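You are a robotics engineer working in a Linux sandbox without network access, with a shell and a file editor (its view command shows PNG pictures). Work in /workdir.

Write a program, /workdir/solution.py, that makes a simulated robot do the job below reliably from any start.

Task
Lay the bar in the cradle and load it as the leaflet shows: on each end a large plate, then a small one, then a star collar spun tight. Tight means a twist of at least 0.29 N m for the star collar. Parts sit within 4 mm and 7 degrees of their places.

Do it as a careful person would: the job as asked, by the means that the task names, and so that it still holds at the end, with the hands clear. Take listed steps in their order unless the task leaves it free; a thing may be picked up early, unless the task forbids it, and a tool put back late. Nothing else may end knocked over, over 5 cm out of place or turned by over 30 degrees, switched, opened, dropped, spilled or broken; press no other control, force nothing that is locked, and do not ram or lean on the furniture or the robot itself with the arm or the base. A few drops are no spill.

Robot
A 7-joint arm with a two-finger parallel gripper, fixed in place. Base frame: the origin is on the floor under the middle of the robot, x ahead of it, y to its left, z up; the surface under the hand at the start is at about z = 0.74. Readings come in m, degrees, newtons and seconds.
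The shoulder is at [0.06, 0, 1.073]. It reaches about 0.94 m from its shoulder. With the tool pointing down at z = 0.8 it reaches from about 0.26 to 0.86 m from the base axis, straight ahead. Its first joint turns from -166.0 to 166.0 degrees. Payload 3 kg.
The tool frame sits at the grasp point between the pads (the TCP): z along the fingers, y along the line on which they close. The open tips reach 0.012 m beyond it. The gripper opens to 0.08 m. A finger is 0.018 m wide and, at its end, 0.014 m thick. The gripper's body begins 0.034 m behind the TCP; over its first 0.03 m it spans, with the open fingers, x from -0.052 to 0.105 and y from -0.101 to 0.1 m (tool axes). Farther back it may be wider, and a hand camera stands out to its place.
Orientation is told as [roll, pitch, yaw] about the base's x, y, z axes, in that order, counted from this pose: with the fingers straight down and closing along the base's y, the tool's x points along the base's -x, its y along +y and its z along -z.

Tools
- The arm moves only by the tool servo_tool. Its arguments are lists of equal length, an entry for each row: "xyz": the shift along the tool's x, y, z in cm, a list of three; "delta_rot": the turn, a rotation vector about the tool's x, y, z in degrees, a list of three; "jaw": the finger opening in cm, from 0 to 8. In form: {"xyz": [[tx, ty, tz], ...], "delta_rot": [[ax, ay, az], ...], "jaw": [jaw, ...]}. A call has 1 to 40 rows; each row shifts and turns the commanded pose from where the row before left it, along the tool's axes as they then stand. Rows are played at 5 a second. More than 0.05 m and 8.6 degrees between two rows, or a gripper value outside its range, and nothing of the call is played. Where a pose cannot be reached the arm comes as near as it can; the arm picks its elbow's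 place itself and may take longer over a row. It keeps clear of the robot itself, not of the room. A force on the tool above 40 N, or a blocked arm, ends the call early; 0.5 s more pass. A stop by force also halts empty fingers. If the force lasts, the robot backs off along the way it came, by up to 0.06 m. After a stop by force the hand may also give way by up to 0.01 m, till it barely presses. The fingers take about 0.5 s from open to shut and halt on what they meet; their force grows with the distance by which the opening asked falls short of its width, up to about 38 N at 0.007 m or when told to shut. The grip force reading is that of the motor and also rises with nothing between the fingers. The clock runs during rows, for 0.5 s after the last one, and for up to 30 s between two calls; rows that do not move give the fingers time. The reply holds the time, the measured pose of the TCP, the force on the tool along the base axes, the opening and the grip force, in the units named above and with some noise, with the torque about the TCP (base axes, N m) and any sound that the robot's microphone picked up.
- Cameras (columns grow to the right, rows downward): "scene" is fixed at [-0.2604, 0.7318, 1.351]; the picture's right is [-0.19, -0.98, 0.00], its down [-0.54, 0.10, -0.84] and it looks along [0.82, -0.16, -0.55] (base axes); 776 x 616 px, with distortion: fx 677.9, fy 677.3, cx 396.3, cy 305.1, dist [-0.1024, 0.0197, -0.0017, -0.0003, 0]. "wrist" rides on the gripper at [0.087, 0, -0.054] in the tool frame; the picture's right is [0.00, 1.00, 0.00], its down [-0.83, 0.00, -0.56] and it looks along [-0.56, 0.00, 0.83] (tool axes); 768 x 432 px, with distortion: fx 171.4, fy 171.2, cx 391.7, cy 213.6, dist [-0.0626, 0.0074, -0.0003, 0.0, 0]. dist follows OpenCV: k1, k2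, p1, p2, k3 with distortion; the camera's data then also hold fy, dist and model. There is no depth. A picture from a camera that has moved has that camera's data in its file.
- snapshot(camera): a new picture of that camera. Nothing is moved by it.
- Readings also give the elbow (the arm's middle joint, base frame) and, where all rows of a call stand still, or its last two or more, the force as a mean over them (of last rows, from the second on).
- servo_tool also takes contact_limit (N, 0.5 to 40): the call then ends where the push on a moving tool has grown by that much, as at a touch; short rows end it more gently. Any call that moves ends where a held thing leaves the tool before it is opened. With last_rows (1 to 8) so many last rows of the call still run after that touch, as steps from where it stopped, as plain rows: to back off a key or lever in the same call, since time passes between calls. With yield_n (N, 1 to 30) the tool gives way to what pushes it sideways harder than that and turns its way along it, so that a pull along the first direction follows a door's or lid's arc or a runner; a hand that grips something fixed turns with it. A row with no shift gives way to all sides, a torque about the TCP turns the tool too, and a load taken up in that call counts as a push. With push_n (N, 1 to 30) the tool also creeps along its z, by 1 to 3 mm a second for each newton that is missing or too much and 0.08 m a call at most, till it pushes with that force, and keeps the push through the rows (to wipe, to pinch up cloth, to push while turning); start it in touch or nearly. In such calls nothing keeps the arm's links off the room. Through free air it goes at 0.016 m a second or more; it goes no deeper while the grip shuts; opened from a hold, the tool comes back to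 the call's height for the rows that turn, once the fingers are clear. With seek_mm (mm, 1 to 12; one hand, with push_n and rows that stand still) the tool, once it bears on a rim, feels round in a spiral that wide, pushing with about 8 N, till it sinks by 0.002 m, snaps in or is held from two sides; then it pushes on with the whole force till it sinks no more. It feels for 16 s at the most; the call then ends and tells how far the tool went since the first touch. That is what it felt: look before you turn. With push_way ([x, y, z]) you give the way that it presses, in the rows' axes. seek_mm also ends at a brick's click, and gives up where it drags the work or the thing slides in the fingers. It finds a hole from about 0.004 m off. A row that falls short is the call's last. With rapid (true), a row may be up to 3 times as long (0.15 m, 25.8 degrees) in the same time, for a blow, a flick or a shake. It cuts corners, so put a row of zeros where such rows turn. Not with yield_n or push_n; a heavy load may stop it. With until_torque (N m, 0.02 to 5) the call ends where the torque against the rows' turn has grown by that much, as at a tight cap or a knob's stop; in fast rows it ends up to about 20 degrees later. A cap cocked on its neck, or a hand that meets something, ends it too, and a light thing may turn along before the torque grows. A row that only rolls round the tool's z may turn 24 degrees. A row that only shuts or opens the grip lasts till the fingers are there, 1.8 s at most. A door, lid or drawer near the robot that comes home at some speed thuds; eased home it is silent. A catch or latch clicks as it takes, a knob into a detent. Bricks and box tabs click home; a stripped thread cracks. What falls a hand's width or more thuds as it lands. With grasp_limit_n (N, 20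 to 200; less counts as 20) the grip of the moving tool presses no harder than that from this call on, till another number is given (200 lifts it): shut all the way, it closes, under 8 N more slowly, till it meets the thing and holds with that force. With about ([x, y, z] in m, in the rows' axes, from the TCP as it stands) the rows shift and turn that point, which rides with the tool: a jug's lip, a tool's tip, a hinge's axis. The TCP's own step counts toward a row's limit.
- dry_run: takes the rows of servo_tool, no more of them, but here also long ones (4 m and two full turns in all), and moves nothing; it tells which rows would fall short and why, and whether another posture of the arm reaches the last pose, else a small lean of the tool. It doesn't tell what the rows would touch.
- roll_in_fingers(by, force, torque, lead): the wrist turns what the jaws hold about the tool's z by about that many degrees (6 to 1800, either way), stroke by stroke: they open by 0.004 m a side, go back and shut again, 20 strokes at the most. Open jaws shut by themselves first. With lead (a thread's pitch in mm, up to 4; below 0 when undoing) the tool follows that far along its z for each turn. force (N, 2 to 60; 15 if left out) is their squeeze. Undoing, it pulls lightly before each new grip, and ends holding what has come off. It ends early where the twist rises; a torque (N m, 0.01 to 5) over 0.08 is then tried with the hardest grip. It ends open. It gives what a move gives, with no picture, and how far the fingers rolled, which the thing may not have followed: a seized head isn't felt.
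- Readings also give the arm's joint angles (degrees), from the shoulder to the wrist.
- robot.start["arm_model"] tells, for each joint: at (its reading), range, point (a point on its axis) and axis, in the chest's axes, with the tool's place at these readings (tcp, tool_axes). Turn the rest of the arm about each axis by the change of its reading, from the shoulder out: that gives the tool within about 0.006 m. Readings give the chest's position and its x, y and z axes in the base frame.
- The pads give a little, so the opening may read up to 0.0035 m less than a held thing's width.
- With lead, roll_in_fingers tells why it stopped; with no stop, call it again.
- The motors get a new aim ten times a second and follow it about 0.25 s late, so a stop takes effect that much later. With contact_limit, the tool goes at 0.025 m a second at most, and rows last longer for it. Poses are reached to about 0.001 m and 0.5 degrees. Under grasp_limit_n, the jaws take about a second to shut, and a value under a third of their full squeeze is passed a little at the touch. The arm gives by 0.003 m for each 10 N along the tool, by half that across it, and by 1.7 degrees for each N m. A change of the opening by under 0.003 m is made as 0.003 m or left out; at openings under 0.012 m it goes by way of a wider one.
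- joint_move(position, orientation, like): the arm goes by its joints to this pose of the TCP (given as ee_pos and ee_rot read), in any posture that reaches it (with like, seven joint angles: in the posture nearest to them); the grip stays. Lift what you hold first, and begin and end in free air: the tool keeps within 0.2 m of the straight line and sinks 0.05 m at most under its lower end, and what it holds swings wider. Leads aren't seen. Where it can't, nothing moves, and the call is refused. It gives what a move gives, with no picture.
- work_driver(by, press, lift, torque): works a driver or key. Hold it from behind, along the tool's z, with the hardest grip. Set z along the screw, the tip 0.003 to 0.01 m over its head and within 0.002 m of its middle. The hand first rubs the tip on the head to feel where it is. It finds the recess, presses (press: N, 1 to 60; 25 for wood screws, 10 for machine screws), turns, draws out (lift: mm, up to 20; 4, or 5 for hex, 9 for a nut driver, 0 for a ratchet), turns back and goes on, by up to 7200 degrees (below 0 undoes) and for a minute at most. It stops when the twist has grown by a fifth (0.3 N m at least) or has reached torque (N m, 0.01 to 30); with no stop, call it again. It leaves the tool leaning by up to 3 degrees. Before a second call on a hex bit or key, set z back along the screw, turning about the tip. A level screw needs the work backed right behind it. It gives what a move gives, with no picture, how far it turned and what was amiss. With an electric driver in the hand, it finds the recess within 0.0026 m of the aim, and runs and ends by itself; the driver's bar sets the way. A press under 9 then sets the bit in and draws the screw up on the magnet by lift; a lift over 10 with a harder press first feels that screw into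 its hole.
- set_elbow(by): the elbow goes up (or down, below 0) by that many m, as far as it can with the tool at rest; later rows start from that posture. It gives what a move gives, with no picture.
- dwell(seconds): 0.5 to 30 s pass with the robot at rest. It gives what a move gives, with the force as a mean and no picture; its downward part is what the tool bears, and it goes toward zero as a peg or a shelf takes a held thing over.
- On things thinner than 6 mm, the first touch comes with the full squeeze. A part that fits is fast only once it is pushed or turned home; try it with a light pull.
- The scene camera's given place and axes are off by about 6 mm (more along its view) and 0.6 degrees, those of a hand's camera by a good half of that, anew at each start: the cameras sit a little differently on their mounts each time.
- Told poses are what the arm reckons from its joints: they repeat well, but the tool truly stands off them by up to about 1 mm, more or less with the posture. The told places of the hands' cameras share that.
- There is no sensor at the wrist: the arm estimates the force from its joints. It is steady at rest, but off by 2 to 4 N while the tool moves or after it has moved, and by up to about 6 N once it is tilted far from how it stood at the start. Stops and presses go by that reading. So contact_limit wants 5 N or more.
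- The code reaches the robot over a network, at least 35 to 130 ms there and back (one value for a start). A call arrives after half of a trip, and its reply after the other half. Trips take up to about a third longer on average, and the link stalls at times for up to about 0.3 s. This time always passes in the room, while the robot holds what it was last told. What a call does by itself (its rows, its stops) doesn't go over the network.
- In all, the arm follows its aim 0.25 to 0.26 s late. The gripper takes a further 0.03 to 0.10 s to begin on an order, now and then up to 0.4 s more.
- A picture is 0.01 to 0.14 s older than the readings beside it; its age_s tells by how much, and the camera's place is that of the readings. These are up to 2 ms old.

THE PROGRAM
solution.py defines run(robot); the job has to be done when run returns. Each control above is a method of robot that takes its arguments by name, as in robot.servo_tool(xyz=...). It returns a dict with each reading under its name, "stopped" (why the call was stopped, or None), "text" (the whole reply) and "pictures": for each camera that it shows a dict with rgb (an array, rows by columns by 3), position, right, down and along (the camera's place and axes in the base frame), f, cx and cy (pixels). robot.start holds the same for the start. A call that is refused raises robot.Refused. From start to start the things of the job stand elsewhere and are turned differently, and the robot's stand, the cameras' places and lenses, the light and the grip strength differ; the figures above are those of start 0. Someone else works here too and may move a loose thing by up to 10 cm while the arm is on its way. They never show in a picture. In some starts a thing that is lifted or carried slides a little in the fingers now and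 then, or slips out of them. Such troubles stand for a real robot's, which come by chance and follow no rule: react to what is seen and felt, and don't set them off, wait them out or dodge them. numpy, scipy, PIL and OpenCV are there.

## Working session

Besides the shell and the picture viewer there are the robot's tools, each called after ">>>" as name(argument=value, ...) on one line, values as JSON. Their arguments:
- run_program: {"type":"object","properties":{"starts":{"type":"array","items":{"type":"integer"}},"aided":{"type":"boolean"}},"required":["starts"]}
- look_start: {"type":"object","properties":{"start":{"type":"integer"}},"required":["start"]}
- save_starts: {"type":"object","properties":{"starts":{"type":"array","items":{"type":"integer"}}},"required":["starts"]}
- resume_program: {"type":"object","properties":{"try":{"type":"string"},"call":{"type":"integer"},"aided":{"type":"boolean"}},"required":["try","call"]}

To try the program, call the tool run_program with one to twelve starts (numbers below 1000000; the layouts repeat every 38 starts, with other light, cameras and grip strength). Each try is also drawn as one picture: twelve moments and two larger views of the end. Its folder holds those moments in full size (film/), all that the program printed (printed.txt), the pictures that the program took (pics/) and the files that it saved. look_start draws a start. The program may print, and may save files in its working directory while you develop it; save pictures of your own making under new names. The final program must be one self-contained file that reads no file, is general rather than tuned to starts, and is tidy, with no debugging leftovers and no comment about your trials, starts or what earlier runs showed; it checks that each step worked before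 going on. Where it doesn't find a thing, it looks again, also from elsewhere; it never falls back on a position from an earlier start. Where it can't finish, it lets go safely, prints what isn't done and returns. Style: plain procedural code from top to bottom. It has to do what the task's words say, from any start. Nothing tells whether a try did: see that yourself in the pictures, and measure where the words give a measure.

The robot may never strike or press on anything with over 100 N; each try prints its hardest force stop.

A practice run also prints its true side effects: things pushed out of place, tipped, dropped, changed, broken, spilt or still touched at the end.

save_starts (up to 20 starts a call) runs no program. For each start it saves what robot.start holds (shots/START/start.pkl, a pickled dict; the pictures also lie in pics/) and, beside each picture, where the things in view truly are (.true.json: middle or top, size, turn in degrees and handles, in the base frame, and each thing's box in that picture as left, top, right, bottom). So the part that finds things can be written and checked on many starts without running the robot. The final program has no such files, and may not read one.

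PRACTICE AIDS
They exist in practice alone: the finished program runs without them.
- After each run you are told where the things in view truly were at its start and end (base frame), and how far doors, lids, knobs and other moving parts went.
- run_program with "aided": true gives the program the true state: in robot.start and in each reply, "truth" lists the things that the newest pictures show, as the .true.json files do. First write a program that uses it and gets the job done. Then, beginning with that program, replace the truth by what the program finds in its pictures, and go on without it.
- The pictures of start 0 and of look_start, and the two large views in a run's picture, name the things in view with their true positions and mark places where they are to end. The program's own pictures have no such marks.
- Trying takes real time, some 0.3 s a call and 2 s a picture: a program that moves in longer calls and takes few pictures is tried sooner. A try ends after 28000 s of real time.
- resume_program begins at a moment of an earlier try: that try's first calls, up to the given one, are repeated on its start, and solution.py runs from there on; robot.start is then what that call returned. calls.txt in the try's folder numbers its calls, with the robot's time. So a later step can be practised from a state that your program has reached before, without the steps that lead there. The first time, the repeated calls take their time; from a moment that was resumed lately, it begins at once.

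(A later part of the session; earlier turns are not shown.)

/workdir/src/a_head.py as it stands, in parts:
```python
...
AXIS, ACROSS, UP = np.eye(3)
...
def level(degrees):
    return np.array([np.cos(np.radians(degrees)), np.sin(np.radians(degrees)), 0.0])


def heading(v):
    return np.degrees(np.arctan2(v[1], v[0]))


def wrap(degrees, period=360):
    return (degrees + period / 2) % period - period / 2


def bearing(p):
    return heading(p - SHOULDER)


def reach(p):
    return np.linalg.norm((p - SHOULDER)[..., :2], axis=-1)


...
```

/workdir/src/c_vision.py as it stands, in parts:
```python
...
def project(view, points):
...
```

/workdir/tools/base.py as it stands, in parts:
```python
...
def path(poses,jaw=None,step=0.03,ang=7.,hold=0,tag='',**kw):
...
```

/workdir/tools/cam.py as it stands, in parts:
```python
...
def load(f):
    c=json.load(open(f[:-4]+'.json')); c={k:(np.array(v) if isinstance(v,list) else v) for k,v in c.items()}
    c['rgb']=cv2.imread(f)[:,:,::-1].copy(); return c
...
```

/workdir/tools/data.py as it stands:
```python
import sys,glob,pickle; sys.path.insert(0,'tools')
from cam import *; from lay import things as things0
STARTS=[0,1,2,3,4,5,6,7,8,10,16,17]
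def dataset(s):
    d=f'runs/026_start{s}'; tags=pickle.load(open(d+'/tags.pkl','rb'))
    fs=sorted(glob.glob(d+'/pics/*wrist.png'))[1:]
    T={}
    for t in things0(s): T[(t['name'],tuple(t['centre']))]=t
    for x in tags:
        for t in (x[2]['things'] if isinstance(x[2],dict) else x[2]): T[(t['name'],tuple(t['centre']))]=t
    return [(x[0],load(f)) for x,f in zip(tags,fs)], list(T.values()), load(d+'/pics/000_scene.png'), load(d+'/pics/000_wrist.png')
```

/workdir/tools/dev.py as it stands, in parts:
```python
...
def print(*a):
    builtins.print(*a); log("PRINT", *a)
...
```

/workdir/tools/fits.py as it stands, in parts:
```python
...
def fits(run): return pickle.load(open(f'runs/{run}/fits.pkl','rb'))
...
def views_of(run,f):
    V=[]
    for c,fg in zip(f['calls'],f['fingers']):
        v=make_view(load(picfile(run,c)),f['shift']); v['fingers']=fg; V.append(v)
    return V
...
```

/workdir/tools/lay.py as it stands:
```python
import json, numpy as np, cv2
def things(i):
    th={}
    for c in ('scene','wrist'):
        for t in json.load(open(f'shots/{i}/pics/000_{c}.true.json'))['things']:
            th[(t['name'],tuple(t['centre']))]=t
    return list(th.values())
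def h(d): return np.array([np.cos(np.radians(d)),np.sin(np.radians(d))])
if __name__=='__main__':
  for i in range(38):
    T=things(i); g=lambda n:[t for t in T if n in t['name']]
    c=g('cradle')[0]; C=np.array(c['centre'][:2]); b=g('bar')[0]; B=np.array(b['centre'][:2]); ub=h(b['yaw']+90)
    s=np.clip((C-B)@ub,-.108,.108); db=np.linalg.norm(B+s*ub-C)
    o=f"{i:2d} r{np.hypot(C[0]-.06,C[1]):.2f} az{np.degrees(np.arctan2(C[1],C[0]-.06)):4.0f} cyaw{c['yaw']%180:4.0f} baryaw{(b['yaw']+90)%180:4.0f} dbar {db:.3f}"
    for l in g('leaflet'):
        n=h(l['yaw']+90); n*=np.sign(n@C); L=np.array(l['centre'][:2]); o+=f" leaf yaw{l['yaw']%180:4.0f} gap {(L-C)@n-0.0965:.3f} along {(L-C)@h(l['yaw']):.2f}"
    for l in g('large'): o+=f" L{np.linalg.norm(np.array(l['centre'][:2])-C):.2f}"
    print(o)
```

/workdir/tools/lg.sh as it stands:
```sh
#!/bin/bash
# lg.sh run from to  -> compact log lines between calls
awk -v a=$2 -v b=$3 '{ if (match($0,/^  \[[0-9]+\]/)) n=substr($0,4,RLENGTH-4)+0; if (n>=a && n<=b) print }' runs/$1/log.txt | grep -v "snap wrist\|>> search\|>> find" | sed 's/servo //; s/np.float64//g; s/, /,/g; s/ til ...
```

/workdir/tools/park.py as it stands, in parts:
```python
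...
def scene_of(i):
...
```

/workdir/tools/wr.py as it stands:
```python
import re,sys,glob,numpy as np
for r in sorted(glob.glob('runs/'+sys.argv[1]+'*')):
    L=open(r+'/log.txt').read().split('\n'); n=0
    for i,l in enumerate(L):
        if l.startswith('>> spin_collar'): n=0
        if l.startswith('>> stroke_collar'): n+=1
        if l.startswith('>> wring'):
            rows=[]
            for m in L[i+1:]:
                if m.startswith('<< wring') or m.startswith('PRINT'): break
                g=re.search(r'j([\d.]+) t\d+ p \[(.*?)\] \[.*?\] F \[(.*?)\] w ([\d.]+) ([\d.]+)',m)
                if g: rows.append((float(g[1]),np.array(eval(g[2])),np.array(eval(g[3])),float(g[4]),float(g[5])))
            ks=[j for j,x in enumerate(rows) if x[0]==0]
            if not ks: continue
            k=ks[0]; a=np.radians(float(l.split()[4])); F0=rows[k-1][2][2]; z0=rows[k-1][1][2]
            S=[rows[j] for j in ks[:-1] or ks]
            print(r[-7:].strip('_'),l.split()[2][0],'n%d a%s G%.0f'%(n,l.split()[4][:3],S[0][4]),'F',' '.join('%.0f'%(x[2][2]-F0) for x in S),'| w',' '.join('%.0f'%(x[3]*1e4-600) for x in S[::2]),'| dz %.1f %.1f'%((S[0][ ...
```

>>> run_program(starts=[0,1,3,8,10,13,14,19,20,26,31,35], aided=true)

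```text
start 0: the program ran to its end; ended at 209 s after 119 calls; force stops 1, the hardest at 40 N; side effects: none; picture: runs/036_start0/film.png
truly, at the start (base frame, m): dumbbell cradle middle [0.512, 0.631, 0.788], turned 24.0 degrees; dumbbell bar middle [0.412, 0.535, 0.762], turned -137.0 degrees; large weight plate middle [0.33, 0.722, 0.794], turned 80.0 degrees; small weight plate middle [0.279, 0.734, 0.784], turned -100.0 degrees; large weight plate middle [0.734, 0.413, 0.794], turned -151.0 degrees; small weight plate middle [0.757, 0.366, 0.784], turned 29.0 degrees; star collar middle [0.228, 0.742, 0.772], turned 163.0 degrees; star collar middle [0.784, 0.321, 0.772], turned -67.0 degrees; plate stand middle [0.279, 0.733, 0.751], turned -10.0 degrees
truly, at the end (base frame, m): dumbbell cradle middle [0.495, 0.551, 0.788], turned -24.0 degrees; dumbbell bar middle [0.496, 0.551, 0.825], turned -115.0 degrees; large weight plate middle [0.435, 0.579, 0.824], turned 65.0 degrees; small weight plate middle [0.424, 0.584, 0.824], turned -115.0 degrees; large weight plate middle [0.558, 0.523, 0.824], turned -115.0 degrees; small weight plate middle [0.57, 0.517, 0.824], turned 65.0 degrees; star collar middle [0.228, 0.742, 0.772], turned -9.0 degrees; star collar middle [0.737, 0.542, 0.766], turned 41.0 degrees; leaflet middle [0.685, 0.756, 0.873], turned -45.0 degrees; plate stand middle [0.758, 0.367, 0.751], turned -61.0 degrees; plate stand middle [0.279, 0.732, 0.751], turned -10.0 degrees
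TROUBLE stopped in row 31: the held thing left the tool; the commanded pose is now the measured one
calls 119 real 248

start 1: the program ran to its end; ended at 1323 s after 761 calls; force stops 0; side effects: none; picture: runs/036_start1/film.png
truly, at the start (base frame, m): dumbbell cradle middle [0.487, 0.545, 0.788], turned 132.0 degrees; dumbbell bar middle [0.38, 0.43, 0.762], turned -134.0 degrees; large weight plate middle [0.234, 0.628, 0.794], turned 57.0 degrees; small weight plate middle [0.192, 0.659, 0.784], turned -123.0 degrees; large weight plate middle [0.632, 0.293, 0.794], turned -146.0 degrees; small weight plate middle [0.659, 0.249, 0.784], turned 34.0 degrees; star collar middle [0.148, 0.687, 0.772], turned 140.0 degrees; star collar middle [0.689, 0.206, 0.772], turned -63.0 degrees
truly, at the end (base frame, m): dumbbell cradle middle [0.473, 0.525, 0.788], turned 146.0 degrees; dumbbell bar middle [0.474, 0.524, 0.825], turned 56.0 degrees; large weight plate middle [0.417, 0.562, 0.824], turned 56.0 degrees; small weight plate middle [0.407, 0.568, 0.824], turned 56.0 degrees; large weight plate middle [0.53, 0.487, 0.826], turned 56.0 degrees; star collar middle [0.395, 0.577, 0.825], turned -124.0 degrees; leaflet middle [0.581, 0.75, 0.873], turned -42.0 degrees; plate stand middle [0.192, 0.658, 0.751], turned -33.0 degrees
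DONE
calls 761 real 1908

start 3: the program ran to its end; ended at 131 s after 80 calls; force stops 2, the hardest at 40 N; side effects: none; picture: runs/036_start3/film.png
truly, at the start (base frame, m): dumbbell cradle middle [0.549, 0.44, 0.788], turned 26.0 degrees; dumbbell bar middle [0.5, 0.244, 0.762], turned -133.0 degrees; large weight plate middle [0.426, 0.607, 0.794], turned 74.0 degrees; small weight plate middle [0.377, 0.625, 0.784], turned -106.0 degrees; large weight plate middle [0.78, 0.154, 0.794], turned -173.0 degrees; small weight plate middle [0.784, 0.102, 0.784], turned 7.0 degrees; star collar middle [0.326, 0.638, 0.772], turned 157.0 degrees; star collar middle [0.791, 0.05, 0.772], turned -90.0 degrees
truly, at the end (base frame, m): dumbbell cradle middle [0.529, 0.429, 0.788], turned -39.0 degrees; dumbbell bar middle [0.528, 0.429, 0.825], turned -129.0 degrees; large weight plate middle [0.426, 0.607, 0.794], turned 73.0 degrees; small weight plate middle [0.377, 0.625, 0.784], turned -106.0 degrees; large weight plate middle [0.581, 0.386, 0.824], turned -129.0 degrees; small weight plate middle [0.784, 0.101, 0.785], turned 7.0 degrees; star collar middle [0.326, 0.638, 0.772], turned 158.0 degrees; star collar middle [0.791, 0.05, 0.772], turned 92.0 degrees; plate stand middle [0.376, 0.624, 0.751], turned -16.0 degrees
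TROUBLE the left large plate slipped out of the fingers
calls 80 real 152

start 8: the program ran to its end; ended at 1275 s after 742 calls; force stops 1, the hardest at 40 N; side effects: none; picture: runs/036_start8/film.png
truly, at the start (base frame, m): dumbbell cradle middle [0.544, 0.548, 0.788], turned -127.0 degrees; dumbbell bar middle [0.421, 0.487, 0.762], turned -129.0 degrees; large weight plate middle [0.264, 0.735, 0.794], turned 51.0 degrees; small weight plate middle [0.225, 0.77, 0.784], turned -129.0 degrees; large weight plate middle [0.629, 0.298, 0.794], turned -111.0 degrees; small weight plate middle [0.676, 0.277, 0.784], turned 69.0 degrees; star collar middle [0.184, 0.802, 0.772], turned 135.0 degrees; star collar middle [0.725, 0.26, 0.772], turned -28.0 degrees; plate stand middle [0.677, 0.278, 0.751], turned -21.0 degrees
truly, at the end (base frame, m): dumbbell cradle middle [0.516, 0.516, 0.788], turned 155.0 degrees; dumbbell bar middle [0.517, 0.516, 0.825], turned 65.0 degrees; large weight plate middle [0.457, 0.546, 0.825], turned -115.0 degrees; small weight plate middle [0.446, 0.551, 0.825], turned -115.0 degrees; large weight plate middle [0.578, 0.486, 0.826], turned -115.0 degrees; star collar middle [0.432, 0.556, 0.825], turned 65.0 degrees; leaflet middle [0.689, 0.722, 0.873], turned -48.0 degrees; plate stand middle [0.225, 0.769, 0.751], turned -39.0 degrees
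DONE
calls 742 real 1955

start 10: the program ran to its end; ended at 1298 s after 719 calls; force stops 1, the hardest at 40 N; side effects: none; picture: runs/036_start10/film.png
truly, at the start (base frame, m): dumbbell cradle middle [0.372, 0.761, 0.788], turned 75.0 degrees; dumbbell bar middle [0.309, 0.607, 0.762], turned -132.0 degrees; large weight plate middle [0.174, 0.73, 0.794], turned 44.0 degrees; small weight plate middle [0.14, 0.77, 0.784], turned -136.0 degrees; large weight plate middle [0.545, 0.547, 0.794], turned -128.0 degrees; small weight plate middle [0.584, 0.512, 0.784], turned 52.0 degrees; star collar middle [0.103, 0.806, 0.772], turned 127.0 degrees; star collar middle [0.626, 0.481, 0.772], turned -44.0 degrees
truly, at the end (base frame, m): dumbbell cradle middle [0.356, 0.661, 0.788], turned 163.0 degrees; dumbbell bar middle [0.356, 0.661, 0.825], turned -108.0 degrees; large weight plate middle [0.292, 0.682, 0.824], turned -110.0 degrees; small weight plate middle [0.281, 0.686, 0.824], turned -113.0 degrees; large weight plate middle [0.421, 0.64, 0.824], turned -108.0 degrees; small weight plate middle [0.432, 0.636, 0.825], turned -108.0 degrees; star collar middle [0.267, 0.69, 0.825], turned -108.0 degrees; star collar middle [0.446, 0.632, 0.825], turned -108.0 degrees; plate stand middle [0.141, 0.767, 0.751], turned -47.0 degrees; leaflet middle [0.563, 0.867, 0.873], turned -45.0 degrees
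DONE
calls 719 real 1760

start 13: the program ran to its end; ended at 97 s after 55 calls; force stops 1, the hardest at 40 N; side effects: none; picture: runs/036_start13/film.png
truly, at the start (base frame, m): dumbbell cradle middle [0.441, 0.583, 0.788], turned 36.0 degrees; dumbbell bar middle [0.324, 0.526, 0.762], turned -133.0 degrees; large weight plate middle [0.208, 0.658, 0.794], turned 32.0 degrees; small weight plate middle [0.182, 0.704, 0.784], turned -148.0 degrees; large weight plate middle [0.511, 0.372, 0.794], turned -128.0 degrees; small weight plate middle [0.55, 0.337, 0.784], turned 51.0 degrees; star collar middle [0.154, 0.748, 0.772], turned 115.0 degrees; star collar middle [0.591, 0.305, 0.772], turned -45.0 degrees; plate stand middle [0.181, 0.704, 0.751], turned -58.0 degrees
truly, at the end (base frame, m): dumbbell cradle middle [0.427, 0.565, 0.788], turned -24.0 degrees; dumbbell bar middle [0.425, 0.566, 0.825], turned -114.0 degrees; large weight plate middle [0.208, 0.658, 0.794], turned 32.0 degrees; small weight plate middle [0.182, 0.704, 0.784], turned -148.0 degrees; large weight plate middle [0.511, 0.371, 0.794], turned -128.0 degrees; small weight plate middle [0.551, 0.338, 0.784], turned -128.0 degrees; star collar middle [0.154, 0.748, 0.772], turned 115.0 degrees; star collar middle [0.591, 0.305, 0.772], turned -49.0 degrees; plate stand middle [0.55, 0.338, 0.751], turned -38.0 degrees
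TROUBLE the right large plate slipped out of the fingers
calls 55 real 107

start 14: the program ran to its end; ended at 1245 s after 736 calls; force stops 0; side effects: none; picture: runs/036_start14/film.png
truly, at the start (base frame, m): dumbbell cradle middle [0.412, 0.621, 0.788], turned 132.0 degrees; dumbbell bar middle [0.338, 0.471, 0.762], turned -139.0 degrees; large weight plate middle [0.219, 0.688, 0.794], turned 29.0 degrees; small weight plate middle [0.196, 0.735, 0.784], turned -151.0 degrees; large weight plate middle [0.52, 0.399, 0.794], turned -139.0 degrees; small weight plate middle [0.551, 0.357, 0.784], turned 41.0 degrees; star collar middle [0.17, 0.78, 0.772], turned 113.0 degrees; star collar middle [0.586, 0.319, 0.772], turned -56.0 degrees
truly, at the end (base frame, m): dumbbell cradle middle [0.397, 0.59, 0.788], turned 155.0 degrees; dumbbell bar middle [0.398, 0.589, 0.825], turned -115.0 degrees; large weight plate middle [0.337, 0.618, 0.825], turned -115.0 degrees; small weight plate middle [0.326, 0.624, 0.824], turned -115.0 degrees; large weight plate middle [0.46, 0.561, 0.826], turned -115.0 degrees; small weight plate middle [0.471, 0.556, 0.826], turned -115.0 degrees; star collar middle [0.313, 0.629, 0.825], turned -115.0 degrees; star collar middle [0.484, 0.55, 0.825], turned -115.0 degrees; plate stand middle [0.195, 0.735, 0.751], turned -61.0 degrees; leaflet middle [0.614, 0.756, 0.873], turned -45.0 degrees; plate stand middle [0.552, 0.358, 0.751], turned -49.0 degrees
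DONE
calls 736 real 1913

start 19: the program ran to its end; ended at 1224 s after 710 calls; force stops 1, the hardest at 40 N; side effects: none; picture: runs/036_start19/film.png
truly, at the start (base frame, m): dumbbell cradle middle [0.388, 0.698, 0.788], turned -137.0 degrees; dumbbell bar middle [0.366, 0.538, 0.762], turned -140.0 degrees; large weight plate middle [0.225, 0.635, 0.794], turned 53.0 degrees; small weight plate middle [0.185, 0.668, 0.784], turned -127.0 degrees; large weight plate middle [0.51, 0.337, 0.794], turned -128.0 degrees; small weight plate middle [0.549, 0.302, 0.784], turned 52.0 degrees; star collar middle [0.143, 0.699, 0.772], turned 136.0 degrees; star collar middle [0.59, 0.271, 0.772], turned -45.0 degrees; plate stand middle [0.549, 0.303, 0.751], turned -38.0 degrees
truly, at the end (base frame, m): dumbbell cradle middle [0.394, 0.613, 0.788], turned 163.0 degrees; dumbbell bar middle [0.396, 0.613, 0.825], turned 73.0 degrees; large weight plate middle [0.331, 0.633, 0.824], turned 73.0 degrees; small weight plate middle [0.32, 0.637, 0.824], turned 73.0 degrees; large weight plate middle [0.46, 0.593, 0.824], turned 73.0 degrees; star collar middle [0.305, 0.641, 0.825], turned -107.0 degrees; plate stand middle [0.185, 0.667, 0.751], turned -37.0 degrees; leaflet middle [0.645, 0.714, 0.873], turned -48.0 degrees
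DONE
calls 710 real 1712

start 20: the program ran to its end; ended at 1235 s after 718 calls; force stops 1, the hardest at 40 N; side effects: none; picture: runs/036_start20/film.png
truly, at the start (base frame, m): dumbbell cradle middle [0.376, 0.644, 0.788], turned 61.0 degrees; dumbbell bar middle [0.334, 0.456, 0.762], turned -122.0 degrees; large weight plate middle [0.118, 0.754, 0.794], turned 16.0 degrees; small weight plate middle [0.107, 0.805, 0.784], turned -165.0 degrees; large weight plate middle [0.48, 0.525, 0.794], turned -150.0 degrees; small weight plate middle [0.503, 0.478, 0.784], turned 29.0 degrees; star collar middle [0.092, 0.855, 0.772], turned 99.0 degrees; star collar middle [0.53, 0.433, 0.772], turned -67.0 degrees
truly, at the end (base frame, m): dumbbell cradle middle [0.327, 0.627, 0.788], turned -16.0 degrees; dumbbell bar middle [0.328, 0.627, 0.825], turned 73.0 degrees; large weight plate middle [0.264, 0.646, 0.824], turned 73.0 degrees; small weight plate middle [0.252, 0.649, 0.824], turned 73.0 degrees; large weight plate middle [0.393, 0.608, 0.824], turned 73.0 degrees; small weight plate middle [0.405, 0.604, 0.824], turned 73.0 degrees; star collar middle [0.238, 0.654, 0.825], turned -107.0 degrees; star collar middle [0.419, 0.6, 0.825], turned 73.0 degrees; plate stand middle [0.115, 0.777, 0.751], turned -74.0 degrees; leaflet middle [0.546, 0.757, 0.873], turned -45.0 degrees; plate stand middle [0.504, 0.478, 0.751], turned -60.0 degrees
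DONE
calls 718 real 1752

start 26: the program ran to its end; ended at 1243 s after 717 calls; force stops 0; side effects: none; picture: runs/036_start26/film.png
truly, at the start (base frame, m): dumbbell cradle middle [0.366, 0.549, 0.788], turned 11.0 degrees; dumbbell bar middle [0.247, 0.467, 0.762], turned -135.0 degrees; large weight plate middle [0.17, 0.745, 0.794], turned 60.0 degrees; small weight plate middle [0.127, 0.774, 0.784], turned -120.0 degrees; large weight plate middle [0.501, 0.377, 0.794], turned -135.0 degrees; small weight plate middle [0.536, 0.337, 0.784], turned 44.0 degrees; star collar middle [0.081, 0.799, 0.772], turned 143.0 degrees; star collar middle [0.573, 0.301, 0.772], turned -52.0 degrees; plate stand middle [0.536, 0.338, 0.751], turned -46.0 degrees
truly, at the end (base frame, m): dumbbell cradle middle [0.353, 0.531, 0.788], turned -21.0 degrees; dumbbell bar middle [0.354, 0.531, 0.825], turned -112.0 degrees; large weight plate middle [0.291, 0.555, 0.824], turned -112.0 degrees; small weight plate middle [0.28, 0.56, 0.824], turned -112.0 degrees; large weight plate middle [0.416, 0.505, 0.824], turned -112.0 degrees; star collar middle [0.267, 0.566, 0.825], turned -112.0 degrees; leaflet middle [0.544, 0.685, 0.873], turned -45.0 degrees; plate stand middle [0.126, 0.773, 0.751], turned -30.0 degrees; plate stand middle [0.536, 0.338, 0.751], turned -46.0 degrees
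DONE
calls 717 real 1792

start 31: the program ran to its end; ended at 1234 s after 693 calls; force stops 0; side effects: none; picture: runs/036_start31/film.png
truly, at the start (base frame, m): dumbbell cradle middle [0.627, 0.385, 0.788], turned 126.0 degrees; dumbbell bar middle [0.404, 0.362, 0.762], turned -126.0 degrees; large weight plate middle [0.342, 0.669, 0.794], turned 38.0 degrees; small weight plate middle [0.312, 0.712, 0.784], turned -142.0 degrees; large weight plate middle [0.647, 0.186, 0.794], turned -127.0 degrees; small weight plate middle [0.687, 0.153, 0.784], turned 53.0 degrees; star collar middle [0.279, 0.752, 0.772], turned 122.0 degrees; plate stand middle [0.311, 0.711, 0.751], turned -52.0 degrees
truly, at the end (base frame, m): dumbbell cradle middle [0.602, 0.377, 0.788], turned 126.0 degrees; dumbbell bar middle [0.601, 0.378, 0.825], turned -145.0 degrees; large weight plate middle [0.562, 0.433, 0.824], turned 35.0 degrees; small weight plate middle [0.555, 0.443, 0.824], turned 35.0 degrees; large weight plate middle [0.641, 0.323, 0.824], turned -145.0 degrees; small weight plate middle [0.648, 0.313, 0.826], turned -145.0 degrees; star collar middle [0.547, 0.455, 0.825], turned -145.0 degrees; star collar middle [0.656, 0.301, 0.825], turned 35.0 degrees; leaflet middle [0.685, 0.614, 0.873], turned -45.0 degrees; plate stand middle [0.311, 0.711, 0.751], turned -52.0 degrees; plate stand middle [0.688, 0.153, 0.751], turned -37.0 degrees
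DONE
calls 693 real 1725

start 35: the program ran to its end; ended at 1222 s after 694 calls; force stops 0; side effects: none; picture: runs/036_start35/film.png
truly, at the start (base frame, m): dumbbell cradle middle [0.604, 0.448, 0.788], turned -47.0 degrees; dumbbell bar middle [0.412, 0.566, 0.762], turned -102.0 degrees; large weight plate middle [0.335, 0.714, 0.794], turned 52.0 degrees; small weight plate middle [0.296, 0.749, 0.784], turned -129.0 degrees; large weight plate middle [0.734, 0.323, 0.794], turned -124.0 degrees; small weight plate middle [0.775, 0.291, 0.784], turned 56.0 degrees; star collar middle [0.254, 0.781, 0.772], turned 135.0 degrees; star collar middle [0.819, 0.263, 0.772], turned -41.0 degrees
truly, at the end (base frame, m): dumbbell cradle middle [0.577, 0.481, 0.788], turned -48.0 degrees; dumbbell bar middle [0.577, 0.481, 0.825], turned 42.0 degrees; large weight plate middle [0.533, 0.532, 0.824], turned 42.0 degrees; small weight plate middle [0.525, 0.541, 0.824], turned 42.0 degrees; large weight plate middle [0.622, 0.43, 0.824], turned 42.0 degrees; star collar middle [0.515, 0.551, 0.825], turned 42.0 degrees; leaflet middle [0.677, 0.664, 0.873], turned -47.0 degrees; plate stand middle [0.296, 0.748, 0.751], turned -39.0 degrees
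DONE
calls 694 real 1755
```

```bash
cd /workdir && tools/lg.sh 036_start0 106 113 200; echo; tools/lg.sh 036_start3 68 73 200; echo; tools/lg.sh 036_start13 43 48 200; echo; grep -h "STOP" runs/036_*/log.txt | grep -v "as much as was asked" | cut -c1-60,130-260 | head -20
```

```text
  [106] n4 j7.0 t184 p [0.7832,0.3219,0.8139] [-0.8,-14.6,-60.9] F [0.5,0.8,1.1] w 0.07 0.0 q [38,70,-22,49,7,64,88]  
  [107] n2 j7.0 t185 p [0.783,0.3222,0.8149] [-0.7,-15.3,-61.0] F [-0.2,-0.3,0.7] w 0.07 0.0 q [38,70,-23,49,7,64,88]  
  [108] n6 j7.0 t187 p [0.7826,0.321,0.7739] [-0.6,-15.1,-60.7] F [0.0,0.8,1.7] w 0.07 0.0 q [37,74,-22,47,7,61,88]  
  [109] n2 j0.0 t188 p [0.7825,0.321,0.774] [-0.6,-15.1,-60.6] F [0.1,0.7,1.9] w 0.0505 38.2 q [37,74,-22,47,7,62,88]  
  [110] n5 j0.0 t190 p [0.7827,0.3207,0.8267] [-0.6,-15.1,-60.6] F [-0.5,-0.2,-2.1] w 0.0505 37.6 q [38,68,-23,51,6,64,87]  
>> start_on_bar right collar 0.128 0.11 0.05 call 110
  [111] n35 j0.0 t196 p [0.6292,0.48,0.8711] [-8.2,-16.2,139.2] F [0.7,-2.4,0.0] w 0.0 24.1 q [14,50,30,82,-7,48,-100] STOP row 31: the held thing left the tool
PRINT TROUBLE row 31: the held thing left the tool
  [112] n2 j8.0 t197 p [0.6296,0.4793,0.9298] [-8.3,-16.2,139.1] F [0.9,-2.1,1.9] w 0.0799 0.1 q [13,46,31,81,-5,53,-99]  
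>> look_round call 113

  [68] n2 j3.6 t115 p [0.4265,0.608,0.8716] [0.2,0.2,73.3] F [0.4,1.0,-0.9] w 0.0358 0.0 q [56,42,4,87,-3,52,-13]  
  [69] n2 j3.6 t116 p [0.4263,0.6078,0.8714] [0.2,-0.3,73.3] F [0.6,1.1,-1.0] w 0.0358 0.1 q [56,41,4,88,-3,51,-13]  
  [70] n6 j3.6 t118 p [0.4259,0.6073,0.8303] [-0.3,0.3,73.3] F [-0.5,0.8,-0.8] w 0.0358 0.0 q [56,45,3,87,-4,48,-12]  
  [71] n2 j0.0 t119 p [0.4257,0.6073,0.8304] [-0.2,0.3,73.3] F [-1.3,1.0,-0.6] w 0.0131 29.4 q [56,45,3,87,-4,48,-12]  
  [72] n4 j0.0 t121 p [0.4257,0.6074,0.8614] [-0.3,0.2,73.3] F [0.5,-0.4,-0.8] w 0.0 23.9 q [56,42,4,88,-4,50,-12] STOP row 4: the held thing left the tool
PRINT TROUBLE the left large plate slipped out of the fingers
  [73] n3 j8.0 t122 p [0.4261,0.6069,0.9295] [-0.4,0.2,73.3] F [1.4,0.3,-0.3] w 0.08 0.0 q [56,37,4,87,-4,57,-12]  

  [43] n2 j3.6 t81 p [0.5096,0.3699,0.8708] [0.0,0.2,51.7] F [1.9,-0.2,-0.3] w 0.0354 0.2 q [52,23,-12,120,8,38,-17]  
  [44] n2 j3.6 t82 p [0.5095,0.3699,0.8709] [0.0,0.2,51.7] F [1.9,-0.1,-0.3] w 0.0354 0.0 q [52,23,-12,120,8,38,-17]  
  [45] n5 j3.6 t84 p [0.5085,0.3707,0.8312] [0.0,0.2,52.2] F [2.0,-0.2,1.5] w 0.0354 0.1 q [50,28,-11,120,9,33,-19]  
  [46] n2 j0.0 t86 p [0.5089,0.3704,0.8313] [-0.1,0.1,52.2] F [2.1,-0.4,1.4] w 0.013 19.6 q [50,28,-11,120,9,33,-19]  
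  [47] n4 j0.0 t87 p [0.5084,0.3702,0.8615] [0.0,0.2,52.2] F [2.7,0.3,0.9] w 0.0 15.3 q [51,24,-11,120,8,37,-18] STOP row 4: the held thing left the tool
PRINT TROUBLE the right large plate slipped out of the fingers
  [48] n3 j8.0 t88 p [0.5086,0.3698,0.9299] [0.0,0.0,52.2] F [2.4,0.5,0.1] w 0.0799 0.1 q [51,16,-12,120,5,44,-16]  

  [12] servo n28 j8.0 t30 p [0.5134, 0.6316, 0.8335] [0.0, --5] STOP stopped in row 28: the force on the tool passed its limit at 40 N (the readings are from after the stop); the commanded po
  [111] servo n35 j0.0 t196 p [0.6292, 0.48, 0.8711] [-8.2, , -100] STOP stopped in row 31: the held thing left the tool; the commanded pose is now the measured one 
  [12] servo n40 j8.0 t33 p [0.3757, 0.7608, 0.8386] [6.5, -54] STOP stopped in row 19: the force on the tool passed its limit at 40 N (the readings are from after the stop); the commanded po
  [12] servo n32 j8.0 t31 p [0.4399, 0.5842, 0.8331] [1.0, - -27] STOP stopped in row 26: the force on the tool passed its limit at 40 N (the readings are from after the stop); the commanded 
  [47] servo n4 j0.0 t87 p [0.5084, 0.3702, 0.8615] [0.0, 0.] STOP stopped in row 4: the held thing left the tool; the commanded pose is now the measured one 
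  [12] servo n32 j8.0 t34 p [0.3871, 0.7006, 0.8322] [0.3, -1, -9] STOP stopped in row 27: the force on the tool passed its limit at 40 N (the readings are from after the stop); the commanded
  [12] servo n40 j8.0 t32 p [0.3746, 0.6454, 0.8326] [0.9, --42] STOP stopped in row 23: the force on the tool passed its limit at 40 N (the readings are from after the stop); the commanded p
  [12] servo n35 j8.0 t30 p [0.5485, 0.4423, 0.8328] [0.5, 05] STOP stopped in row 21: the force on the tool passed its limit at 40 N (the readings are from after the stop); the commanded pos
  [21] servo n20 j8.0 t41 p [0.5485, 0.4439, 0.8317] [0.6, --25] STOP stopped in row 12: the force on the tool passed its limit at 40 N (the readings are from after the stop); the commanded p
  [72] servo n4 j0.0 t121 p [0.4257, 0.6074, 0.8614] [-0.3, 12] STOP stopped in row 4: the held thing left the tool; the commanded pose is now the measured one 
  [12] servo n40 j8.0 t32 p [0.5443, 0.548, 0.832] [0.6, 0.0] STOP stopped in row 40: the force on the tool passed its limit at 40 N (the readings are from after the stop); the commanded pose
```

```bash
cd /workdir && python tools/wr.py 036 | cut -c1-130 | awk 'NR%2==1' | head -40; grep -h "<< wring" runs/036_*/log.txt | awk '{printf "%.2f ",$3}'
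```

```text
start1 r n4 a-6 G34 F 0 4 7 11 14 18 22 | w 47 47 47 47 | dz 0.0 -0.2
start1 r n9 a-6 G34 F 0 1 7 9 11 15 18 18 19 20 | w 34 31 27 23 18 | dz -0.4 -5.3
start1 l n5 a0 G34 F -0 4 8 12 15 19 21 | w 29 29 27 20 | dz 0.0 -2.5
start10 r n4 a-22 G43 F 2 5 8 12 15 19 | w -2 -2 -2 | dz -0.1 -0.2
start10 r n6 a-22 G43 F -1 3 7 10 11 14 16 20 | w 37 34 30 23 | dz -0.7 -3.7
start10 l n5 a14 G43 F 2 6 10 15 16 20 | w -10 -10 -13 | dz 1.9 2.0
start14 r n4 a-10 G22 F -0 4 7 9 11 12 14 14 14 18 21 | w 46 43 39 43 32 29 | dz -0.5 -8.8
start14 r n6 a-10 G22 F 0 4 7 11 12 13 15 12 14 16 13 | w 26 26 22 22 19 15 | dz -0.2 -12.7
start14 l n4 a4 G22 F 3 7 11 16 20 | w 2 2 2 | dz 2.2 1.9
start14 l n6 a2 G22 F 3 7 12 16 20 | w 12 12 12 | dz 1.6 1.5
start19 r n5 a-18 G40 F -4 0 5 10 13 16 20 23 | w 41 41 37 37 | dz -0.4 -1.4
start19 l n4 a2 G40 F 3 8 12 16 20 | w 12 12 8 | dz 2.0 2.1
start19 l n6 a2 G40 F 0 5 8 12 15 18 18 20 | w 34 34 30 19 | dz -0.4 -6.3
start20 r n5 a-12 G21 F 2 6 9 12 16 19 | w 2 2 0 | dz 1.0 0.3
start20 l n4 a2 G21 F 3 8 13 16 21 | w 14 14 12 | dz 2.3 2.2
start20 l n6 a2 G21 F 1 5 9 9 12 15 16 16 13 | w 33 33 23 19 10 | dz 0.1 -11.8
start26 r n5 a0 G28 F 0 4 8 11 15 14 15 16 20 15 14 | w 23 22 18 18 16 14 | dz -0.1 -11.4
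start26 l n4 a0 G28 F -1 5 9 14 16 17 20 | w 42 40 37 37 | dz 0.2 -4.6
start26 l n6 a0 G28 F -3 2 5 8 13 14 14 17 15 14 | w 25 17 12 8 0 | dz 0.0 -11.8
start31 r n5 a-2 G32 F -2 2 5 9 12 16 18 21 | w 42 40 37 34 | dz -0.2 -1.7
start31 l n4 a0 G33 F 3 7 12 17 19 24 | w 14 14 14 | dz 1.8 1.5
start31 l n6 a2 G33 F 0 5 9 13 14 16 18 20 | w 23 23 17 11 | dz 0.2 -5.6
start35 r n5 a-12 G41 F 2 4 8 12 15 18 22 | w -11 -11 -11 -11 | dz 1.0 0.9
start35 l n4 a14 G41 F -0 4 8 11 15 18 | w 46 43 40 | dz 0.1 -1.2
start35 l n6 a14 G41 F -1 4 6 10 14 15 18 | w 37 34 30 21 | dz 0.4 -3.0
start8 r n5 a-20 G22 F 1 4 8 12 16 20 | w 5 5 5 | dz 0.7 0.3
start8 l n4 a0 G22 F 3 7 12 16 21 | w 16 16 16 | dz 1.8 1.7
start8 l n6 a0 G22 F -0 5 9 12 16 13 14 14 16 16 | w 30 30 30 26 16 | dz 0.0 -10.9
0.49 0.48 0.45 0.54 0.46 0.47 0.45 0.50 0.49 0.51 0.51 0.48 0.47 0.50 0.35 0.48 0.48 0.52 0.48 0.47 0.52 0.51 0.44 0.50 0.45 0.39 0.47 0.40 0.48 0.46 0.39 0.39 0.44 0.44 0.45 0.54 0.39 0.45 0.48 0.48 0.54 0.46 0.45 0.50 0.50 0.46 0.49 0.50 0.49 0.48 0.53 0.45 0.48 0.54 0.37 0.54 
```

```bash
cd /workdir && cat tools/vis.py | head -40; cat > tools/samples.py <<'E'
exec(open('tools/fits.py').read())
def all_samples():
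    out=[]
    for f in sorted(glob.glob('runs/*/samples.pkl')):
        run=f.split('/')[1]
        for s in pickle.load(open(f,'rb')): s['run']=run; out.append(s)
    return out
E
python - <<'E'
exec(open('tools/samples.py').read())
S=all_samples(); rows=[]
for i,s in enumerate(S):
    t=s['true']; print(i,s['run'][-7:],s['name'],np.round(t['centre'],3),t['tilt'],t['yaw'],len(s['close']['calls']))
    if 'collar' in s['name']:
        V=views_of(s['run'],s['far'])+views_of(s['run'],s['close']); row=[]
        for v in V:
            c=project(v,np.array(t['centre'])); im=cv2.getRectSubPix(v['picture']['rgb'],(90,90),tuple(map(float,c)))
            row.append(cv2.resize(im,None,fx=1.6,fy=1.6,interpolation=cv2.INTER_CUBIC))
        row+=[row[0]*0]*(5-len(row)); rows.append(np.hstack(row))
cv2.imwrite('out/a.png',np.vstack(rows)[...,::-1])
E
```

```text
import sys; sys.path.insert(0,'tools')
from data import *
for f in ('a_head','b_models','c_vision'): exec(open(f'src/{f}.py').read())
def tool_of(c):
    A=np.array([c['right'],c['down'],c['along']]); M=np.array([[0,1,0],[-0.82692,0,-0.56232],[-0.56232,0,0.82692]])
    R=A.T@M; return c['position']-R@np.array([0.0866,0,-0.0533]),R
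def draw(view,solids,im=None,sc=4,col=(0,0,255),others=()):
    if im is None: im=cv2.resize(view['picture']['rgb'][:,:,::-1],None,fx=sc,fy=sc,interpolation=cv2.INTER_CUBIC)
    allp=[]
    for m,l,n in outline(view,solids,others):
        for u in project(view,l):
            cv2.circle(im,tuple(np.round((u+.5)*sc-.5).astype(int)),1,col,-1); allp.append((u+.5)*sc)
    return im,np.array(allp)
def crop(im,pts,size=600,pad=40):
    if not len(pts): pts=np.array([[0,0],im.shape[1::-1]])
    lo=np.maximum(pts.min(0)-pad,0).astype(int); hi=(pts.max(0)+pad).astype(int)
    c=im[lo[1]:hi[1],lo[0]:hi[0]]; s=size/max(c.shape[:2]); c=cv2.resize(c,None,fx=s,fy=s,interpolation=cv2.INTER_AREA if s<1 else cv2.INTER_LINEAR)
    o=np.zeros((size,size,3),np.uint8); o[:min(size,c.shape[0]),:min(size,c.shape[1])]=c[:size,:size]; return o
def sheet(ims,cols,f='out/m.png'):
    ims=list(ims)
    while len(ims)%cols: ims.append(ims[0]*0)
    cv2.imwrite(f,np.vstack([np.hstack(ims[r:r+cols]) for r in range(0,len(ims),cols)]))
def true_pose(t):
    p=np.array(t['centre'],float); n=t['name']
    if 'cradle' in n: return CRADLE,at_height(p,0.74),turn(UP,t['yaw'])
    if 'stand' in n: return STAND,at_height(p,0.74),turn(UP,t['yaw'])
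    return {'bar':BAR,'large':LARGE,'small':SMALL,'collar':COLLAR}[[k for k in ('bar','large','small','collar') if k in n][0]],p,turn(UP,t['yaw']+90)
def calibrated(s):
    V,T,sc,w0=dataset(s); P=[w0]+[c for t,c in V[:3]]; m=camera_shift(P,*tool_of(P[-1]))
    return [(t,make_view(c,m)) for t,c in V],T,m
0 start12 right large plate [0.659 0.435 0.786] 90 -129.0 2
1 start12 left large plate [0.31  0.643 0.794] 90 38.0 2
2 start12 right small plate [0.666 0.384 0.777] 90 53.0 2
3 start12 left small plate [0.313 0.678 0.785] 90 -142.0 2
4 start12 right collar [0.806 0.275 0.771] 180 133.0 2
5 start14 right large plate [0.544 0.506 0.786] 90 -127.0 2
6 start14 left large plate [0.242 0.664 0.762] 20 -37.0 2
7 start14 right small plate [0.681 0.52  0.776] 90 49.0 0
8 start14 left small plate [0.232 0.603 0.758] 20 37.0 2
9 start14 right collar [0.636 0.259 0.749] 0 -51.0 2
10 start14 left collar [0.178 0.764 0.771] 174 112.0 2
11 start15 right large plate [0.612 0.405 0.746] 0 -14.0 2
12 start15 left large plate [0.385 0.536 0.751] 175 126.0 2
13 start15 right small plate [0.71  0.349 0.768] 0 -145.0 2
14 start15 left small plate [0.382 0.666 0.759] 23 -118.0 2
15 start15 right collar [0.705 0.23  0.776] 121 102.0 2
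16 start15 left collar [0.382 0.605 0.763] 131 -81.0 2
17 start19 right large plate [0.47  0.398 0.751] 5 -54.0 2
18 start19 left large plate [0.281 0.62  0.783] 118 -167.0 2
19 start19 right small plate [0.508 0.47  0.746] 0 -53.0 2
20 start19 left small plate [0.184 0.667 0.784] 90 54.0 2
21 start19 right collar [0.597 0.211 0.754] 166 48.0 2
22 start19 left collar [0.215 0.775 0.749] 180 126.0 2
23 start21 right large plate [0.586 0.345 0.746] 0 -59.0 2
24 start21 left large plate [0.353 0.62  0.786] 90 53.0 2
25 start21 right small plate [0.605 0.285 0.764] 9 -56.0 2
26 start21 left small plate [0.307 0.725 0.784] 90 -123.0 2
27 start21 right collar [0.732 0.302 0.749] 180 40.0 2
28 start21 left collar [0.274 0.774 0.771] 0 -83.0 0
```

View /workdir/out/a.png

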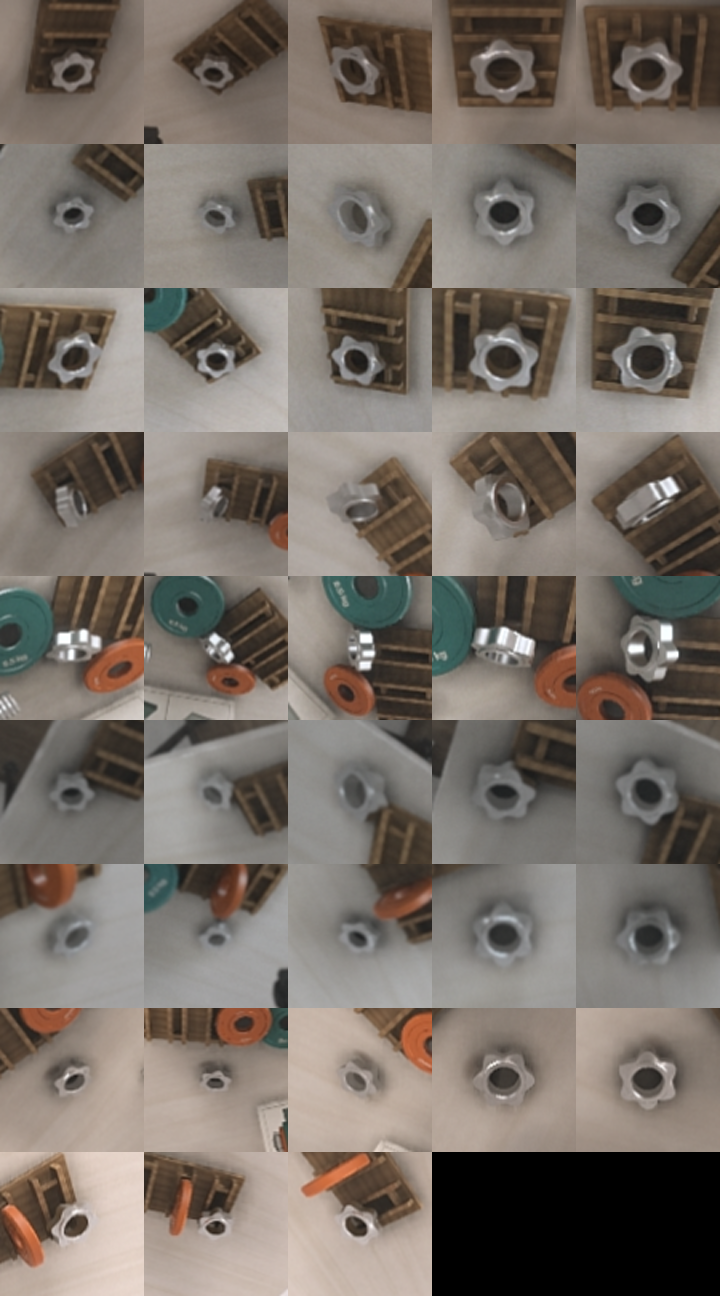

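```bash
cd /workdir && python - <<'E'
import sys; sys.path.insert(0,'tools')
from park import *
import json
n=0;rows=[]
for i in range(38):
    T=things(i); L=[t for t in T if 'leaflet' in t['name']]
    if not L: continue
    l=L[0]; sc=scene_of(i); c=sc['cradle'].p; b=level(l['yaw']+90); d=np.array(l['centre'])-c
    if n==0: print(l)
    n+=1
    s=sc['left stand'].p-sc['right stand'].p
    rows.append([l['yaw']+90,d@b,d@np.cross(UP,b),wrap(heading(s)-90-l['yaw']-90),wrap(heading(sc['bar'].R[:,0])-l['yaw'],180),wrap(bearing(c)-l['yaw']-90),(np.array(l['centre'])-sc['bar'].p)@b,(np.array(l['centre'])-sc['left stand'].p)@b,(np.array(l['centre'])-sc['right stand'].p)@b,reach(np.array(l['centre']))])
rows=np.array(rows); np.set_printoptions(precision=3,suppress=True,linewidth=200); print(n); print(rows.min(0)); print(np.median(rows,0)); print(rows.max(0))
E
grep -c ">> find" runs/03[246]_*/log.txt | awk -F: '$2>3' | head
```

```text
{'name': 'leaflet', 'centre': [0.579, 0.72, 0.873], 'size': [0.42, 0.193, 0.265], 'yaw': -45.0, 'tilt': 0, 'foot_top_z': [0.74, 1.005], 'box': [444, 116, 824, 391]}
3
[ 45.      0.203   0.042  -3.706  -5.    -21.868   0.344   0.18    0.204   0.762]
[45.     0.206  0.05  -0.387 -1.    -3.501  0.354  0.202  0.222  0.804]
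[45.     0.234  0.176 -0.14   5.     8.519  0.374  0.293  0.297  0.888]
runs/032_start0/log.txt:19
runs/032_start1/log.txt:6
runs/032_start10/log.txt:6
runs/032_start16/log.txt:4
runs/032_start17/log.txt:6
runs/032_start18/log.txt:6
runs/032_start2/log.txt:10
runs/032_start37/log.txt:7
runs/032_start5/log.txt:7
runs/034_start1/log.txt:17
```

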